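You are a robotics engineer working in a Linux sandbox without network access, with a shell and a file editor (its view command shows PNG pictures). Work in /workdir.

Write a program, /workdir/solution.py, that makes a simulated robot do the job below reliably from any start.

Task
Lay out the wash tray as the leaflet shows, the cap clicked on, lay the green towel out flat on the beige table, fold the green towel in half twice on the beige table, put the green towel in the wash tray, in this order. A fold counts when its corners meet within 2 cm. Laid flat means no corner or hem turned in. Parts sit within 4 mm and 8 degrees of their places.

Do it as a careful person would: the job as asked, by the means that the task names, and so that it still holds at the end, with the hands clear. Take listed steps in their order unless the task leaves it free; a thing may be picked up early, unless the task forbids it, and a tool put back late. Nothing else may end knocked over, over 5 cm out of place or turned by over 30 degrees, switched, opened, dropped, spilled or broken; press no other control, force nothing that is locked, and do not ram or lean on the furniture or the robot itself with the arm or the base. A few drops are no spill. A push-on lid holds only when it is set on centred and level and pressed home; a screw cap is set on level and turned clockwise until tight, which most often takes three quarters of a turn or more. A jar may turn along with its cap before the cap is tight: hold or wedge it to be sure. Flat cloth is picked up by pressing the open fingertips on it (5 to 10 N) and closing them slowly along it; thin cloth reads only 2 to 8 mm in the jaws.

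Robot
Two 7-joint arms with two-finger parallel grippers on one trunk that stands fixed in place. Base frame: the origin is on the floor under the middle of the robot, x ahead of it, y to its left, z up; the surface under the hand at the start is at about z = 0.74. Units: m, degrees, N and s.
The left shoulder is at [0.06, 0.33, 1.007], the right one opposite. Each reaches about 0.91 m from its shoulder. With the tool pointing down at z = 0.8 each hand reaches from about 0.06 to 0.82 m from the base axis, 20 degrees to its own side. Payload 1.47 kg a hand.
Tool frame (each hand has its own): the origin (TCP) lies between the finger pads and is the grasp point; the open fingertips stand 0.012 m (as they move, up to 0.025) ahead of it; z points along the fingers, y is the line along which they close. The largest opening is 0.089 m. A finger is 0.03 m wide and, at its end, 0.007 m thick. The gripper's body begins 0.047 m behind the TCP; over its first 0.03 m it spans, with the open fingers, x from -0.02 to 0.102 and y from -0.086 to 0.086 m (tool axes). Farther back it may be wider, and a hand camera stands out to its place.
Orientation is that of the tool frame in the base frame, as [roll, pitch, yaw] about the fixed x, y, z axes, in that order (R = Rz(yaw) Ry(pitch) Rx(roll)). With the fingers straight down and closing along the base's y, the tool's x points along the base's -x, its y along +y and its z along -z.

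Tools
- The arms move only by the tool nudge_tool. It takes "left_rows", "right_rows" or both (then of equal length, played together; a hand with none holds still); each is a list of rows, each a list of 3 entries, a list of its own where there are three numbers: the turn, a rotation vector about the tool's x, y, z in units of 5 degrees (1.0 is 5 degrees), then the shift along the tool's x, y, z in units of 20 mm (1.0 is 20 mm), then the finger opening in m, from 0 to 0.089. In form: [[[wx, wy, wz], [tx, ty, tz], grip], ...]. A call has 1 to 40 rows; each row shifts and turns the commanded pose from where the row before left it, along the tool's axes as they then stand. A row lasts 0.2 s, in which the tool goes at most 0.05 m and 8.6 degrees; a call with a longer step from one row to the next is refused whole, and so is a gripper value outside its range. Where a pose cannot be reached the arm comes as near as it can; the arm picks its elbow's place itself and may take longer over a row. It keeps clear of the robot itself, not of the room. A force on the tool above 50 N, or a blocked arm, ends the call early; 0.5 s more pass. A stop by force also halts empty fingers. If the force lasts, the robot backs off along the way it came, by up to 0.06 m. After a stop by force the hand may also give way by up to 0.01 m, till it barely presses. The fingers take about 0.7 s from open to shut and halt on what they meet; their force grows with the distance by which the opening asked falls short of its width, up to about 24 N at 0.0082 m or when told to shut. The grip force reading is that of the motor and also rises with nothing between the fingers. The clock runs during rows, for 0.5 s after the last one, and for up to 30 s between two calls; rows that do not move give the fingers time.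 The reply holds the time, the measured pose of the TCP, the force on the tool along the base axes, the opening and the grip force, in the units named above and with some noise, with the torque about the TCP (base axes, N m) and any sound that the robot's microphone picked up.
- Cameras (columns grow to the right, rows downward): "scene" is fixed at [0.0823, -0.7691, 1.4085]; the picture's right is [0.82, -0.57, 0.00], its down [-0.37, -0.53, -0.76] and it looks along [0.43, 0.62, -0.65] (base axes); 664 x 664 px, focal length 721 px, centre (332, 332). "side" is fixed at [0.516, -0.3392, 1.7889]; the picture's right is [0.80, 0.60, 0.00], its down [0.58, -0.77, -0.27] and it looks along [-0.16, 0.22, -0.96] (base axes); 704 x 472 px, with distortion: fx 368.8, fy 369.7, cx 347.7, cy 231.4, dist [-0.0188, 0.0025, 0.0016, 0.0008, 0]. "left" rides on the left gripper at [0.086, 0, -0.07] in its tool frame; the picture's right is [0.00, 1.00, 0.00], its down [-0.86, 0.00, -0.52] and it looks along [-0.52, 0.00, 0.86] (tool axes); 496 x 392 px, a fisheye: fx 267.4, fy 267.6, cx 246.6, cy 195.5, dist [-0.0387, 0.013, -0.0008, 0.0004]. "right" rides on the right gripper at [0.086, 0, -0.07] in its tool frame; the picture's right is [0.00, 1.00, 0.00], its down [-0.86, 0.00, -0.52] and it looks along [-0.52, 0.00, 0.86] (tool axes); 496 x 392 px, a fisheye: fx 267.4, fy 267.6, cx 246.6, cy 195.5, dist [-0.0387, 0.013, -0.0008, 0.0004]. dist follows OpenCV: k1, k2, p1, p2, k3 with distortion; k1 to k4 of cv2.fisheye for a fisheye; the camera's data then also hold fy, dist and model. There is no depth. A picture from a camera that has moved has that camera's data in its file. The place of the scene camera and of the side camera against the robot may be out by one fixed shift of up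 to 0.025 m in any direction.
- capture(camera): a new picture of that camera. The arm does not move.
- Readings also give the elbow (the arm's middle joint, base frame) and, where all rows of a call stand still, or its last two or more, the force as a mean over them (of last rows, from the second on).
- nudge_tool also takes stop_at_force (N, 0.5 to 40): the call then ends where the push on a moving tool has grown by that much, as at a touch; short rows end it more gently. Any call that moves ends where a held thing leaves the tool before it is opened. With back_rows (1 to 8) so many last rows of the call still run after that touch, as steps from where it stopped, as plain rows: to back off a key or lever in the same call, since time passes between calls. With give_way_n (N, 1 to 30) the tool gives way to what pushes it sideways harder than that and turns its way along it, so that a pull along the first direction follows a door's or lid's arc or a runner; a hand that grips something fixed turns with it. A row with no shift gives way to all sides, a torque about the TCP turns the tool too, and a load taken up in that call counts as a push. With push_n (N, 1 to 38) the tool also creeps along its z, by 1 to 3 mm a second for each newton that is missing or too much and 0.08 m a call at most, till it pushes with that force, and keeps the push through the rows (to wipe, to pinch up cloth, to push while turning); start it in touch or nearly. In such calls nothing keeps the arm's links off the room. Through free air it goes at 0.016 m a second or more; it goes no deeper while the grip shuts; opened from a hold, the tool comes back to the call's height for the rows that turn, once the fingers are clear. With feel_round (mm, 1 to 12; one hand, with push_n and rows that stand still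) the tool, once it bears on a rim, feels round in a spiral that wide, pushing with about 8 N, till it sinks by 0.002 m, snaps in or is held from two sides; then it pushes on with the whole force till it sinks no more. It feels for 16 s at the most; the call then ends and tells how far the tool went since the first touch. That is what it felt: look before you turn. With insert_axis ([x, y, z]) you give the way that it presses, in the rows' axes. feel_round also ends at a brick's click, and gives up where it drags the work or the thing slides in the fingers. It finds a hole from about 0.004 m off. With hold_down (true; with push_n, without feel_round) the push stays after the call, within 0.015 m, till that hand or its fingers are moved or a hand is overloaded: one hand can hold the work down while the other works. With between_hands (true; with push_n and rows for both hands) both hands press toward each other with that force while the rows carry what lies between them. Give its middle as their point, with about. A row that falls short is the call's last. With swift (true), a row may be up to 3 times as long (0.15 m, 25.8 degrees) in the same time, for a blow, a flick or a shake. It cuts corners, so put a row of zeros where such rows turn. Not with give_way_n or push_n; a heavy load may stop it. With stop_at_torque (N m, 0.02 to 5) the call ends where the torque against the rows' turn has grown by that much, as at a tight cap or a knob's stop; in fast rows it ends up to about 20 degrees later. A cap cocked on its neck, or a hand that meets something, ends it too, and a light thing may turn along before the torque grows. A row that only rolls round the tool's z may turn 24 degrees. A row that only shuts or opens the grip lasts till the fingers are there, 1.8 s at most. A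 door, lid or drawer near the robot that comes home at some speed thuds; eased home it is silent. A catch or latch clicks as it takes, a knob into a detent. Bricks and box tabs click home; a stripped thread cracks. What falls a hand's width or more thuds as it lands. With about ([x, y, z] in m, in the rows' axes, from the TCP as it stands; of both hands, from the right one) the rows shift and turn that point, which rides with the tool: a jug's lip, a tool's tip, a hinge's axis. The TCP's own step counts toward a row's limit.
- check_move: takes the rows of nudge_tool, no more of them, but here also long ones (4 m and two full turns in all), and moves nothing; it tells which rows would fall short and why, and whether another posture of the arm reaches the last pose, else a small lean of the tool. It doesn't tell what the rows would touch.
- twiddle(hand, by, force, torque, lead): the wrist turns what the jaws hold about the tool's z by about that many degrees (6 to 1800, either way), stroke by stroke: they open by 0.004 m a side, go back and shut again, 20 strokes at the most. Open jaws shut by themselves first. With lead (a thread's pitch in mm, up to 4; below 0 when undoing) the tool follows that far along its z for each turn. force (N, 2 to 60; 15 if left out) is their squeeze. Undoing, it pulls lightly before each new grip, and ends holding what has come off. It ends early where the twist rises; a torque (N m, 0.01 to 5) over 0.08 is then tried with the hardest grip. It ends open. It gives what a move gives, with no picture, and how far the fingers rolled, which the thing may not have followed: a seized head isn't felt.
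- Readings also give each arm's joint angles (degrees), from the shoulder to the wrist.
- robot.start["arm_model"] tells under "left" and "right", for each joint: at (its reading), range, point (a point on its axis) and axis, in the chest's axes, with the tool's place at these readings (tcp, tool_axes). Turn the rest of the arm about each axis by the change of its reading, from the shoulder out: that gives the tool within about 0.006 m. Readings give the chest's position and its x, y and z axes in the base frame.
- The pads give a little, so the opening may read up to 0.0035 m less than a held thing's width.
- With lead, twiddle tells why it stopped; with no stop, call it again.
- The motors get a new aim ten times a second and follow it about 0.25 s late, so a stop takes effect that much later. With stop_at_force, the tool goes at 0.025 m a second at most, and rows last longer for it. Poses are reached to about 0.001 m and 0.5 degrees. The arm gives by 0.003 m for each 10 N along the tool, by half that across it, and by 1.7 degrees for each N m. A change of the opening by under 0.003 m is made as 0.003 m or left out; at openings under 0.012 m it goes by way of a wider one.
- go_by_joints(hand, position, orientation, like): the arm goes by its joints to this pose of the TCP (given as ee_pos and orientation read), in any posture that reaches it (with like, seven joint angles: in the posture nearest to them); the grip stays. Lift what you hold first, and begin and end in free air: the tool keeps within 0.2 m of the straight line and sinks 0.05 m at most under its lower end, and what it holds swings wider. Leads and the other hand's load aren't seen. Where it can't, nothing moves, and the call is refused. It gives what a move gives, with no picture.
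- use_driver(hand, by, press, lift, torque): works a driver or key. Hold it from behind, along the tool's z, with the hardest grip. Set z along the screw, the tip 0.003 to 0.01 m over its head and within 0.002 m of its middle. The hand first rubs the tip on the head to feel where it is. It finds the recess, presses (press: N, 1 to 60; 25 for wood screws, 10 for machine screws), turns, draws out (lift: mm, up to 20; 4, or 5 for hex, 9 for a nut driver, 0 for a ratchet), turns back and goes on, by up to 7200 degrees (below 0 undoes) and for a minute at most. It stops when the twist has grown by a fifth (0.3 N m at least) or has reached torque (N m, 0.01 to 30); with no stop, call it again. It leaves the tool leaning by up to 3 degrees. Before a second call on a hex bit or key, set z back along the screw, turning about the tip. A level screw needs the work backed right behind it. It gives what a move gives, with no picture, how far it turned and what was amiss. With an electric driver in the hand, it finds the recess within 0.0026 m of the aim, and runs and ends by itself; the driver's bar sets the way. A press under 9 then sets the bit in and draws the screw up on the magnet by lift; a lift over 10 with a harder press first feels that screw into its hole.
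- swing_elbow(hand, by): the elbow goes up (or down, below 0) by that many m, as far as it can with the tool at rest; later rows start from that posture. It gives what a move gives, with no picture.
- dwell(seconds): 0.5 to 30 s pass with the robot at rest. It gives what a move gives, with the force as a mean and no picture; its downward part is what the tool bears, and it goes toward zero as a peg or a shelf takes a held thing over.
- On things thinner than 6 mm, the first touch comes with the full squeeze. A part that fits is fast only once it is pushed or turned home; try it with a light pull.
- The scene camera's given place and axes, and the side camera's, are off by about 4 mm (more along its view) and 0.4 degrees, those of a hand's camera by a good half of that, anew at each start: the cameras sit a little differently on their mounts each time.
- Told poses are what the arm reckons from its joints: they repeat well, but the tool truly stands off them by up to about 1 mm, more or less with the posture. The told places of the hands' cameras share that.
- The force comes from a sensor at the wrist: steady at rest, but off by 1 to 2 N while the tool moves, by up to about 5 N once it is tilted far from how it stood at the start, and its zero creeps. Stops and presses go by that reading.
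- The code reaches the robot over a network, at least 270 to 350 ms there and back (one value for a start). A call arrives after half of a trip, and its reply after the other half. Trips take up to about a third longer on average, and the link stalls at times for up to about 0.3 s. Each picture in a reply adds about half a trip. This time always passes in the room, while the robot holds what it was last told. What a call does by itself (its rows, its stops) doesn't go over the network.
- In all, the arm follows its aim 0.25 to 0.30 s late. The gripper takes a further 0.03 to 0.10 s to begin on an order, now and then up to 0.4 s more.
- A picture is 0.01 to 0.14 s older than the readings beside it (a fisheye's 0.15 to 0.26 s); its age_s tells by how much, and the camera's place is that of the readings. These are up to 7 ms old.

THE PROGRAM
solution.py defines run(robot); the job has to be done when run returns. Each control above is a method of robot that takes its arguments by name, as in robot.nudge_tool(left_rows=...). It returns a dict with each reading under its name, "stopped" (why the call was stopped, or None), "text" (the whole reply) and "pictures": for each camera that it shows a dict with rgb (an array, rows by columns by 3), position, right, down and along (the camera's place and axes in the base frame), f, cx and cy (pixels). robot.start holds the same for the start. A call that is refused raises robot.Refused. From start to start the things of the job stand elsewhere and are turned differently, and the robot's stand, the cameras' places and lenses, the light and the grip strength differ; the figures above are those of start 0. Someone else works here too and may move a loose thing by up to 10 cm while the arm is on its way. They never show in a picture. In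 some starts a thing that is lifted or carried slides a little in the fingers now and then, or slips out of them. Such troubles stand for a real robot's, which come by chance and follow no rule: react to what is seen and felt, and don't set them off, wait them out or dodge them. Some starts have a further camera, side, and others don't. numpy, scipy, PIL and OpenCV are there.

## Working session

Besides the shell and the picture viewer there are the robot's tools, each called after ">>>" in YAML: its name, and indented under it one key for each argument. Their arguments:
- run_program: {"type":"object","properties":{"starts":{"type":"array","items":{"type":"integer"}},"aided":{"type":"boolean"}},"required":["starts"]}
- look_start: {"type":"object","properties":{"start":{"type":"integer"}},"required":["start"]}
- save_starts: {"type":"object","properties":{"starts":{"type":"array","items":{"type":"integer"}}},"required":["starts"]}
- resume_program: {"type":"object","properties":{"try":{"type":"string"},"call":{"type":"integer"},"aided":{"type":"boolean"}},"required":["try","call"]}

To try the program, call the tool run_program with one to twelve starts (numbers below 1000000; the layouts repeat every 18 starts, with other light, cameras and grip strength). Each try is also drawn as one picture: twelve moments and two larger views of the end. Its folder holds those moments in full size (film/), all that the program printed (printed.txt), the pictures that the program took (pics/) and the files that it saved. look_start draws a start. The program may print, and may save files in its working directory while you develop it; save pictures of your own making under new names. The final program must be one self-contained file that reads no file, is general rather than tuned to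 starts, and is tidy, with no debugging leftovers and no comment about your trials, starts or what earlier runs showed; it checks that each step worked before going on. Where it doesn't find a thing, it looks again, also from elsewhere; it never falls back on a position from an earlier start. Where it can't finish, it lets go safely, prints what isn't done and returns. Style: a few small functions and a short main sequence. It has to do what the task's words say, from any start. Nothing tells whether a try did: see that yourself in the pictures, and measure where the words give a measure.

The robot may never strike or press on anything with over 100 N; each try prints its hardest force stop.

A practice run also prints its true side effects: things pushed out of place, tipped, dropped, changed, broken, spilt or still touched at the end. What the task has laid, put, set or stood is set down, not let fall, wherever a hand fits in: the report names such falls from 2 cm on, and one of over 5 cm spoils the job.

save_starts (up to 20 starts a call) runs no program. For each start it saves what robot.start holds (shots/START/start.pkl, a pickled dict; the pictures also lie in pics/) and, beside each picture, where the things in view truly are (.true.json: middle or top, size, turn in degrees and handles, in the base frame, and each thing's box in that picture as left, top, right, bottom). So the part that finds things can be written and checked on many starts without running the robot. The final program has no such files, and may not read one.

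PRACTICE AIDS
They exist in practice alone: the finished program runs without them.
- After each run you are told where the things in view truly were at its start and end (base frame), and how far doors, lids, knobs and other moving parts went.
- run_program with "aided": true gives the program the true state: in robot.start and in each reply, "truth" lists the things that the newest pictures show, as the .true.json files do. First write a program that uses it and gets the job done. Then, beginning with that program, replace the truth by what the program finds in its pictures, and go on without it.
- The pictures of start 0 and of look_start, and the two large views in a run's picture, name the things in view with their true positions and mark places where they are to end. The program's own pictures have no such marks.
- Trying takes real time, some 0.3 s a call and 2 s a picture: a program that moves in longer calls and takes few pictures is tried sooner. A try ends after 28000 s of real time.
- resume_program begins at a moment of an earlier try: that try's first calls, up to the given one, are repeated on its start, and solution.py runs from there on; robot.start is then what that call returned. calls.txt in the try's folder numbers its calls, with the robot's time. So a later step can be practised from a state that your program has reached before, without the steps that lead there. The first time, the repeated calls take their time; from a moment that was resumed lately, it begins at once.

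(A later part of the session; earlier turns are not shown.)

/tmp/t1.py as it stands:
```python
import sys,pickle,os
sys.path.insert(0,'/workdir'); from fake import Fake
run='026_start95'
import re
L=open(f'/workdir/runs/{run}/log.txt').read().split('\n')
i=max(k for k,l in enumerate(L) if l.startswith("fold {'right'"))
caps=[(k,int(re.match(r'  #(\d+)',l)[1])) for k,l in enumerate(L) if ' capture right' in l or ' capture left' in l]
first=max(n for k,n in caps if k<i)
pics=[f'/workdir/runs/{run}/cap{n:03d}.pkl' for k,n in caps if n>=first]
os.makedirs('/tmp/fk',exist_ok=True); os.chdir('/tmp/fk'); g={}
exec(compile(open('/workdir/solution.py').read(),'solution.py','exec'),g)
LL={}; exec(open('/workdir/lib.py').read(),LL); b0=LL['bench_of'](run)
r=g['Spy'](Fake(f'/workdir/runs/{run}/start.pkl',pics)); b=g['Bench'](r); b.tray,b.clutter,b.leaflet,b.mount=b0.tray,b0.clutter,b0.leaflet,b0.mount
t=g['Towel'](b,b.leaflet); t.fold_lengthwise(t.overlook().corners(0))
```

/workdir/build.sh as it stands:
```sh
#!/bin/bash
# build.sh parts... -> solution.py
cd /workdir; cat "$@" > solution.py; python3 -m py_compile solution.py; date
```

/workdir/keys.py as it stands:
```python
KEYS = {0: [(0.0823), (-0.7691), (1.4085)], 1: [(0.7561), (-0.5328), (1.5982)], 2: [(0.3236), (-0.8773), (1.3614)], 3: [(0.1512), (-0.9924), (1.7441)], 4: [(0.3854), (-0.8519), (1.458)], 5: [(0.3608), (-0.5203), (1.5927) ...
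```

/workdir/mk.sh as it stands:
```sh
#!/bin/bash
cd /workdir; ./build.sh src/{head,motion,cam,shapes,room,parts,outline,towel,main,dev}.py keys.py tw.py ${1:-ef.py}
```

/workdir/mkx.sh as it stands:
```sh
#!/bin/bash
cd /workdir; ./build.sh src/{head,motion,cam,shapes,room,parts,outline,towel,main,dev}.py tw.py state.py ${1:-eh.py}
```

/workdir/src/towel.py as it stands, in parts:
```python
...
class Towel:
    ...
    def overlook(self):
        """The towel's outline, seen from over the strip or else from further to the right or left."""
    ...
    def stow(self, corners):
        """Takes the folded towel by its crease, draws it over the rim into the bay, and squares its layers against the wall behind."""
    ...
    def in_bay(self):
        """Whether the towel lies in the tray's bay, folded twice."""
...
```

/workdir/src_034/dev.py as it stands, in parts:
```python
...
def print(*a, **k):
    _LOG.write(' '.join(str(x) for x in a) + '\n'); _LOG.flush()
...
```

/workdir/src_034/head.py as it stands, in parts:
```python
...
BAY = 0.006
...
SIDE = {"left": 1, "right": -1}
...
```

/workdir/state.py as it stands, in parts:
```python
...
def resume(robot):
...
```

```bash
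cd /workdir && cat src/head.py src/motion.py src/room.py
```

```text
"""Lays out the wash tray, then spreads the towel, folds it twice and puts it in the tray."""
import itertools

import cv2
import numpy as np
from scipy import ndimage, optimize
from scipy.spatial import cKDTree
from scipy.spatial.transform import Rotation

TABLE = 0.74
DECK = 0.028
BAY = 0.006
OPEN = 0.089
SIDE = {"left": 1, "right": -1}
OTHER = {"left": "right", "right": "left"}
UP = np.array([0.0, 0.0, 1.0])


class Failed(Exception):
    """A step could not be done."""


# ---------------------------------------------------------------- geometry

def turn(axis, degrees):
    return Rotation.from_rotvec(np.radians(degrees) * np.asarray(axis, float)).as_matrix()


def heading(degrees):
    return np.array([np.cos(np.radians(degrees)), np.sin(np.radians(degrees))])


def bearing(vector):
    return np.degrees(np.arctan2(vector[1], vector[0]))


def wrap(degrees, period=360.0):
    return (degrees + period / 2) % period - period / 2


def unit(vector):
    return vector / max(np.linalg.norm(vector), 1e-9)


def at(xy, height):
    """The point that lies so high over the table."""
    return np.array([xy[0], xy[1], TABLE + height])


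def down(yaw, lean=0.0, toward=None):
    """Tool axes with the camera looking along yaw and the fingers down, or leaning toward a bearing."""
    way = heading(yaw if toward is None else toward)
    return turn([way[1], -way[0], 0], lean) @ turn(UP, yaw) @ np.diag([-1.0, 1.0, -1.0])


def fingertip(gap):
    """How far the fingertips stand ahead of the TCP at this opening."""
    return np.sqrt(0.055 ** 2 - (0.0355 - (OPEN - gap) / 2) ** 2) - 0.030


# ---------------------------------------------------------------- arms

class Kinematics:
    """One arm's geometry, for choosing poses and postures that it can take."""

    def __init__(self, start, hand):
        model, chest = start["arm_model"][hand], np.array(start["chest position"])
        self.side, self.zero, self.limits = SIDE[hand], np.array(model["at"]), np.array(model["range"])
        self.points, self.axes = np.array(model["point"]) + chest, np.array(model["axis"])
        self.tcp, self.tool = np.array(model["tcp"]) + chest, np.array(model["tool_axes"]).T
        self.shoulder = self.points[0]

    def forward(self, joints):
        turns = Rotation.from_rotvec(self.axes * np.radians(joints - self.zero)[:, None]).as_matrix()
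        rot, shift, points, axes = np.eye(3), np.zeros(3), [], []
        for point, axis, step in zip(self.points, self.axes, turns):
            points.append(rot @ point + shift)
            axes.append(rot @ axis)
            rot, shift = rot @ step, shift + rot @ (point - step @ point)
        return rot @ self.tcp + shift, rot @ self.tool, np.array(points), np.array(axes)

    def solve(self, place, axes, margin=10.0):
        """Joint angles with the elbow straight up, or None where a joint would come near its end."""
        swing = -self.side * bearing(place - 0.25 * axes[:, 2] - self.shoulder)
        roll = wrap(swing - 180 + self.side * bearing([axes[1, 1], -axes[0, 1]]))
        joints, free = np.array([swing, 15, 0, 95, 0, 70, roll]), [0, 1, 3, 4, 5, 6]
        for _ in range(30):
            tcp, tool, points, hinges = self.forward(joints)
            error = np.r_[place - tcp, 0.2 * Rotation.from_matrix(axes @ tool.T).as_rotvec()]
            if np.linalg.norm(error) < 5e-4:
                joints[6] = wrap(joints[6])
                fits = np.all(np.abs(joints - self.limits.mean(1)) < np.ptp(self.limits, axis=1) / 2 - margin)
                return joints if fits and joints[3] > 30 else None
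            jacobian = np.c_[np.cross(hinges, tcp - points), 0.2 * hinges][free].T
            step = np.linalg.solve(jacobian.T @ jacobian + 1e-4 * np.eye(6), jacobian.T @ error)
            joints[free] += np.degrees(step) / max(1.0, np.abs(step).max() / 0.5)
        return None


class Arms:
    """Moves the hands through waypoints in the base frame and keeps the newest readings."""

    def __init__(self, robot):
        self.robot, self.now = robot, robot.start
        self.model = {hand: Kinematics(robot.start, hand) for hand in SIDE}
        self.grip, self.snapped = {hand: OPEN for hand in SIDE}, False

    def place(self, hand):
        return np.array(self.now[hand + "_ee_pos"])

    def axes(self, hand):
        return Rotation.from_euler("xyz", self.now[hand + "_orientation"], degrees=True).as_matrix()

    def joints(self, hand):
        return np.array(self.now[hand + "_joint angles"])

    def gap(self, hand):
        return self.now[hand + "_finger_gap"]

    def force(self, hand):
        return np.array(self.now.get(hand + "_mean force", self.now[hand + "_force"]))

    def follow(self, waypoints, speed=0.2, least=1, **options):
        """Runs waypoints {hand: (place, axes, grip)}, None meaning unchanged; True if nothing stopped them."""
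        state = {hand: (self.place(hand), self.axes(hand), self.grip[hand]) for point in waypoints for hand in point}
        rows = {hand: [] for hand in state}
        for point in waypoints:
            goal = {hand: tuple(old if new is None else new for old, new in zip(was, point.get(hand, was)))
                    for hand, was in state.items()}
            spin = {hand: Rotation.from_matrix(state[hand][1].T @ goal[hand][1]).as_rotvec(degrees=True) for hand in state}
            count = int(np.ceil(max(max(np.linalg.norm(goal[hand][0] - state[hand][0]) / (0.2 * speed),
                                        np.linalg.norm(spin[hand]) / 8.4, least) for hand in state)))
            for hand, (place, axes, grip) in state.items():
                for k in range(count):
                    along = axes @ Rotation.from_rotvec(spin[hand] * k / count, degrees=True).as_matrix()
                    shift = along.T @ (goal[hand][0] - place) / count
                    opening = np.clip(grip + (goal[hand][2] - grip) * (k + 1) / count, 0, OPEN)
                    rows[hand].append([(spin[hand] / count / 5).tolist(), (shift / 0.02).tolist(), float(opening)])
            state = goal
        for first in range(0, max(map(len, rows.values())), 40):
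            chunk = {hand: rows[hand][first:first + 40] for hand in rows}
            self.now = self.robot.nudge_tool(**{hand + "_rows": chunk[hand] for hand in chunk}, **options)
            self.grip.update({hand: chunk[hand][-1][2] for hand in chunk})
            self.snapped |= "snap" in self.now["text"]
            if self.now["stopped"] or "out of reach" in self.now["text"]:
                return False
        return True

    def move(self, hand, place=None, axes=None, grip=None, **options):
        return self.follow([{hand: (place, axes, grip)}], **options)

    def reaches(self, hand, poses):
        return all(self.model[hand].solve(*pose) is not None for pose in poses)

    def route(self, hand, start, places, axes):
        """Poses through the places while the tool turns from start to axes the way its wrist allows."""
        model = self.model[hand]
        first, last = model.solve(*start, margin=0.0), model.solve(places[-1], axes, margin=0.0)
        corners = np.array([start[0], *places])
        run = np.r_[0, np.cumsum(np.linalg.norm(np.diff(corners, axis=0), axis=1) + 1e-6)]
        whole = Rotation.from_matrix(axes @ start[1].T).as_rotvec(degrees=True)
        if first is not None and last is not None:
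            roll = SIDE[hand] * (last[6] - last[0] - first[6] + first[0])
            if abs(roll - whole[2]) > 180:
                whole *= 1 - 360 / np.linalg.norm(whole)
        shares = np.unique(np.r_[np.linspace(0, 1, 13), run / run[-1]].round(3))[1:]
        return [(np.array([np.interp(share * run[-1], run, c) for c in corners.T]),
                 Rotation.from_rotvec(whole * share, degrees=True).as_matrix() @ start[1]) for share in shares]

    def swing(self, hand, place, axes):
        """Goes to a pose in free air by the joints, ending with the elbow up."""
        joints = self.model[hand].solve(place, axes, margin=3.0)
        if joints is None:
            return False
        try:
            self.now = self.robot.go_by_joints(hand=hand, position=place.tolist(), like=joints.tolist(),
                                               orientation=Rotation.from_matrix(axes).as_euler("xyz", degrees=True).tolist())
        except self.robot.Refused:
            return False
        return not self.now["stopped"]


# ---------------------------------------------------------------- the work place

# how high a thing of each colour may stand over the table
TALLEST = {"table": -1, "white": 0.14, "grey": 0.07, "dark": 1, "wood": 0.03, "green": 0.08, "pink": 0.16,
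           "magenta": 0.16, "orange": 0.04, "yellow": 0.11, "blue": 0.14}
HIGH = TABLE + 0.27
PARK = {"left": (np.array([0.36, 0.40, 1.10]), down(35, -15)), "right": (np.array([0.36, -0.40, 1.10]), down(-35, -15))}


def obstacles(views):
    """Points of a 1 cm grid that stand on the table and that every view shows as filled by something."""
    grid = np.moveaxis(np.mgrid[0.15:1.05:0.01, -0.7:0.8:0.01, TABLE + 0.01:TABLE + 0.175:0.01], 0, -1)
    filled, seen = np.ones(grid.shape[:3], bool), np.zeros(grid.shape[:3])
    for view in views:
        points = grid[filled]
        pixels = view.pixels(points)
        shown = sample(view.clear, pixels) > 0.99
        limits = ndimage.maximum_filter(np.float32([TALLEST[name] for name in NAMES])[view.labels], 5)
        seen[filled] += shown
        filled[filled.copy()] = ~shown | (sample(limits, pixels) > points[:, 2] - TABLE - 0.005)
    filled &= seen >= 3
    for level in range(1, filled.shape[2]):
        below = ndimage.binary_closing(filled[..., level - 1], np.ones((3, 3))) | filled[..., level - 1]
        filled[..., level] &= below | np.roll(below, 1, 0)
    return grid[filled]


def easel(ups, sides, backs=0.0):
    """Points of the leaflet's easel, by their shares of the way up, to the left, and from the card to the prop."""
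    ups, sides, backs = (np.ravel(shares) for shares in np.broadcast_arrays(ups, sides, backs))
    return np.c_[0.145 * ups - 0.0965 + 0.193 * (1 - ups) * backs, 0.21 * sides, 0.265 * ups]


def find_leaflet(views, tray):
    """The points that the leaflet fills: it stands behind the tray, where a white border meets the table."""
    poses = np.mgrid[0.27:0.44:0.01, -0.01:0.15:0.01, 0:1, -16:17:4].reshape(4, -1).T + tray
    borders = [np.vstack([easel(np.linspace(0.08, 0.7, 8), [[-1 - grow / 0.21], [1 + grow / 0.21]]),
                          easel(-grow / 0.3, np.linspace(-0.9, 0.9, 14))]) for grow in (-0.009, 0.009)]
    inner, outer = (np.array([posed(border, pose) for pose in poses]) for border in borders)
    score = sum(sample(view.mask("white", "grey") * view.clear, view.pixels(inner))
                * sample(view.mask("table", "wood") * view.clear, view.pixels(outer)) for view in views).sum(1)
    note("leaflet", poses[score.argmax()] - tray, score.max())
    return posed(easel(*np.mgrid[0:1:24j, -1.02:1.02:36j, 0:1:12j]), poses[score.argmax()])


def hand_spheres(gap):
    """The gripper as spheres [x, y, z, radius] in the tool frame."""
    half = [(0.007, gap / 2 + 0.005, 0.012, 0.008), (-0.007, gap / 2 + 0.005, 0.012, 0.008), (0, gap / 2 + 0.008, -0.015, 0.015),
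            (0, gap / 2 + 0.02, -0.045, 0.018), (0, gap / 2 + 0.03, -0.065, 0.016),
            (0, 0.018, -0.075, 0.036), (0, 0.018, -0.11, 0.036), (0, 0.015, -0.14, 0.038)]
    middle = [(-0.042, 0, -0.098, 0.024), (0.088, 0, -0.075, 0.022), (0.06, 0, -0.11, 0.012), (0, 0, -0.18, 0.045), (0, 0, -0.24, 0.055)]
    return np.vstack([half, np.array(half) * [1, -1, 1, 1], middle])


class Bench(Arms):
    """The robot together with what it has seen of the table."""

    def __init__(self, robot):
        super().__init__(robot)
        self.mount = {hand: np.zeros(6) for hand in SIDE}
        self.beige = {hand: View(robot.start["pictures"][hand]).beige for hand in SIDE}
        self.views, self.tray, self.clutter, self.leaflet = [], None, None, None

    def look(self, hand):
        return View(self.robot.capture(camera=hand)["pictures"][hand], self.mount[hand], self.beige[hand])

    def travel(self, hand, place, axes, grip=None):
        """Takes an empty hand up, over and down to a pose."""
        here, high = self.place(hand), HIGH
        if np.linalg.norm(here - place) < 0.07 and Rotation.from_matrix(axes @ self.axes(hand).T).magnitude() < 0.3:
            return self.move(hand, place, axes, grip)
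        if here[2] < high - 0.01:
            self.move(hand, self.over(hand, here, self.axes(hand), high), speed=0.24)
        above = self.over(hand, place, axes, high)
        if not self.swing(hand, above, axes):
            if self.grip[OTHER[hand]] > 0:
                self.park(OTHER[hand])
            if not self.swing(hand, above, axes):
                return False
        if np.linalg.norm(above - place) > 0.002 or grip is not None and abs(grip - self.grip[hand]) > 0.002:
            return self.move(hand, place, axes, grip, speed=0.24)
        return True

    def over(self, hand, place, axes, height):
        """A place at that height over the given one, drawn toward the shoulder as far as the arm needs it."""
        inward = unit((self.model[hand].shoulder - place) * [1, 1, 0])
        for shift in np.arange(0, 0.2, 0.02):
            above = np.r_[place[:2], max(place[2], height)] + shift * inward
            if self.model[hand].solve(above, axes, margin=3.0) is not None:
                return above
        return np.r_[place[:2], max(place[2], height)]

    def park(self, hand):
        place, axes = PARK[hand]
        if np.linalg.norm(self.place(hand) - place) > 0.02:
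            if self.place(hand)[2] < HIGH - 0.01:
                self.move(hand, self.over(hand, self.place(hand), self.axes(hand), HIGH), speed=0.24)
            self.swing(hand, place, axes)

    def survey(self, shift=0.0):
        """Pictures of the whole table from both hands, and the clutter that they show."""
        self.views = []
        for hand, far in (("left", 0.22), ("right", -0.13)):
            self.park(OTHER[hand])
            for place, axes in ((np.array([0.43, SIDE[hand] * 0.05 + shift, 1.09]), down(-SIDE[hand] * 10, -12)),
                                (np.array([0.69, far + shift, 1.09]), down(180, 25, 0)), PARK[hand]):
                if self.travel(hand, place, axes, OPEN):
                    self.views.append(self.look(hand))
        self.clutter = obstacles(self.views)

    def measure_tray(self):
        """Finds the tray and uses it to calibrate the right hand's camera."""
        for shift in (0.0, -0.06, 0.06):
            self.survey(shift)
            pose, agreement = find(TRAY, self.views)
            if agreement > 0.3:
                break
        else:
            raise Failed("the wash tray was not found")
        pose[3] = wrap(pose[3], 90)
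        self.leaflet = find_leaflet(self.views, pose)
        own = self.views[-3:]
        for yaw, height, ahead in ((-90, 0.15, 0.10), (-180, 0.24, 0.08), (-270, 0.15, 0.10)):
            place, axes = posed(np.array([ahead, 0, height]), pose), down(yaw + pose[3], -8)
            if self.travel("right", place, axes):
                own.append(self.look("right"))
        self.mount["right"], self.tray = calibrate(TRAY, pose, own)
        self.views += own[3:]
        self.clutter = obstacles(self.views)

    def in_tray(self, x, y, height=0.0):
        return posed(np.array([x, y, height]), self.tray)

    def from_tray(self, points):
        """How far points lie ahead of the tray's middle and to its left."""
        return ((np.asarray(points)[..., :2] - self.tray[:2]) @ turn(UP, self.tray[3])[:2, :2]).T

    def may_lie(self, pose):
        """Whether a loose part can rest in that pose: on the open table, or in the tray."""
        x, y = self.from_tray(pose)
        if abs(x) < 0.153 and abs(y) < 0.145:
            return pose[2] > 0 and (pose[2] > BAY) == (x > 0.06)
        return pose[2] == 0 and -0.19 < x < 0.5 and -0.2 < y < (0.85 if x > 0.17 else 0.61)

    def retire(self):
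        """Sets down whatever a hand still holds, and takes both hands out of the way."""
        for hand in SIDE:
            if self.gap(hand) > self.grip[hand] + 0.0015 and self.now[hand + "_grasp_force"] > 3:
                self.move(hand, at(self.place(hand), 0.015), stop_at_force=4)
                self.move(hand, grip=min(self.gap(hand) + 0.02, OPEN), least=3)
            self.park(hand)


def room(tree, poses, gap, load=np.zeros((0, 3))):
    """The least distance from the gripper, and from points that it carries, to the points of a tree."""
    spheres = np.vstack([hand_spheres(gap), np.c_[load, np.zeros(len(load))]])
    centres = np.array([place + spheres[:, :3] @ axes.T for place, axes in poses])
    over_table = np.where(spheres[:, 3] > 0.015, centres[..., 2] - TABLE, 1.0)
    return (np.minimum(tree.query(centres, distance_upper_bound=0.12)[0], over_table) - spheres[:, 3]).min()
```

```bash
cd /workdir && cat > eh.py <<'E'


def run(robot):
    import traceback
    try:
        t = resume(robot); t.overlook()
        C = np.array([[[-97, 586], [41, 587]], [[-104, 381], [42, 383]]]) / 1000 + t.origin
        t.stow(dict(zip(SIDE, C))); print('IN BAY', t.in_bay())
    except Exception: print(traceback.format_exc())
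    print('END real %d' % (time.time() - _T0))
E
./mkx.sh; python3 /tmp/t1.py | tail -15; cat sx.sh
```

```text
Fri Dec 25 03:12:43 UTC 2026
leaflet [ 0.37  0.06  0.   -4.  ] 70.39793
#!/bin/bash
cd /workdir; date; grep -vE "TRUE" $(ls -d runs/* | tail -1)/log.txt | cut -c1-170 | grep -E "^pinch|PINCHED| P[0-9]|RESULT bay|SEEN|Error|g1[0-9]\." | sed -E 's/ q\[.*//' | tail -n +2
```

>>> resume_program:
  try: "026_start91"
  call: 338
  aided: true

```text
start 91: the program ran to its end; ended at 772 s after 16 calls; force stops 0; side effects: none; picture: runs/037_start91/film.png
truly, at the start (base frame, m): white soap dish middle [0.642, 0.022, 0.749], turned 74.0 degrees; pink soap middle [0.459, -0.102, 0.753], turned 81.0 degrees; orange hand scrubber middle [0.56, 0.141, 0.755], turned -57.0 degrees; yellow lotion bottle middle [0.649, 0.251, 0.793], turned 127.0 degrees; white push cap middle [0.715, 0.157, 0.751], turned 91.0 degrees; green towel middle [0.351, 0.096, 0.763], its own corners [[0.359, 0.08, 0.743], [0.294, -0.009, 0.751], [0.319, 0.169, 0.762], [0.471, 0.053, 0.743]], 25% lying open; beige table top [0.548, 0.233, 0.74], turned 90.0 degrees; wash tray top [0.351, -0.34, 0.746], turned 90.0 degrees; pink fridge bottle middle [0.445, 0.31, 0.815], turned 90.0 degrees; pink fridge bottle middle [0.54, 0.31, 0.815], turned 90.0 degrees; steel brush cup middle [0.35, 0.3, 0.77], turned -90.0 degrees; pink fridge bottle middle [0.54, 0.4, 0.815], turned 90.0 degrees; wash tray middle [0.395, -0.34, 0.754], turned -90.0 degrees; short bottle brush middle [0.272, 0.345, 0.806], turned -90.0 degrees; small yellow funnel middle [0.445, 0.4, 0.775], turned 90.0 degrees; small yellow funnel middle [0.35, 0.39, 0.775], turned 90.0 degrees
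truly, at the end (base frame, m): white soap dish middle [0.5, -0.254, 0.769], turned 90.0 degrees; pink soap middle [0.5, -0.254, 0.777], turned 90.0 degrees; orange hand scrubber middle [0.503, -0.347, 0.773], turned -90.0 degrees; yellow lotion bottle middle [0.502, -0.429, 0.801], turned -91.0 degrees; white push cap middle [0.502, -0.429, 0.853], turned 93.0 degrees; green towel middle [0.351, -0.302, 0.76], its own corners [[0.282, -0.209, 0.749], [0.287, -0.222, 0.755], [0.287, -0.204, 0.752], [0.286, -0.211, 0.771]], 25% lying open; beige table top [0.548, 0.233, 0.74], turned 90.0 degrees; wash tray top [0.351, -0.34, 0.746], turned 90.0 degrees; wash tray middle [0.396, -0.34, 0.754], turned -90.0 degrees; pink fridge bottle middle [0.445, 0.31, 0.815], turned 90.0 degrees; pink fridge bottle middle [0.54, 0.4, 0.815], turned 90.0 degrees; black funnel peg middle [0.295, 0.475, 0.795], turned -90.0 degrees; short bottle brush middle [0.272, 0.345, 0.806], turned -90.0 degrees; small yellow funnel middle [0.35, 0.39, 0.775], turned 90.0 degrees; pink fridge bottle middle [0.54, 0.31, 0.815], turned 90.0 degrees; small yellow funnel middle [0.445, 0.4, 0.775], turned 90.0 degrees
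```

```bash
cd /workdir && grep -E "in bay|IN BAY|corners|Error" runs/037*/log.txt | cut -c1-250; ./mk.sh
```

```text
corners 3 -1 [array([0.1391, 0.1373]), array([0.1932, 0.1911]), np.float64(0.26144229872189567)] [(92, 5), (89, 5), (79, 10), (81, 8)]
in bay -0.12215025533793691 0.028386007352942468 -0.059626551136278697 0.1382033469389007
IN BAY True
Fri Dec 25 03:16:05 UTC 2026
```

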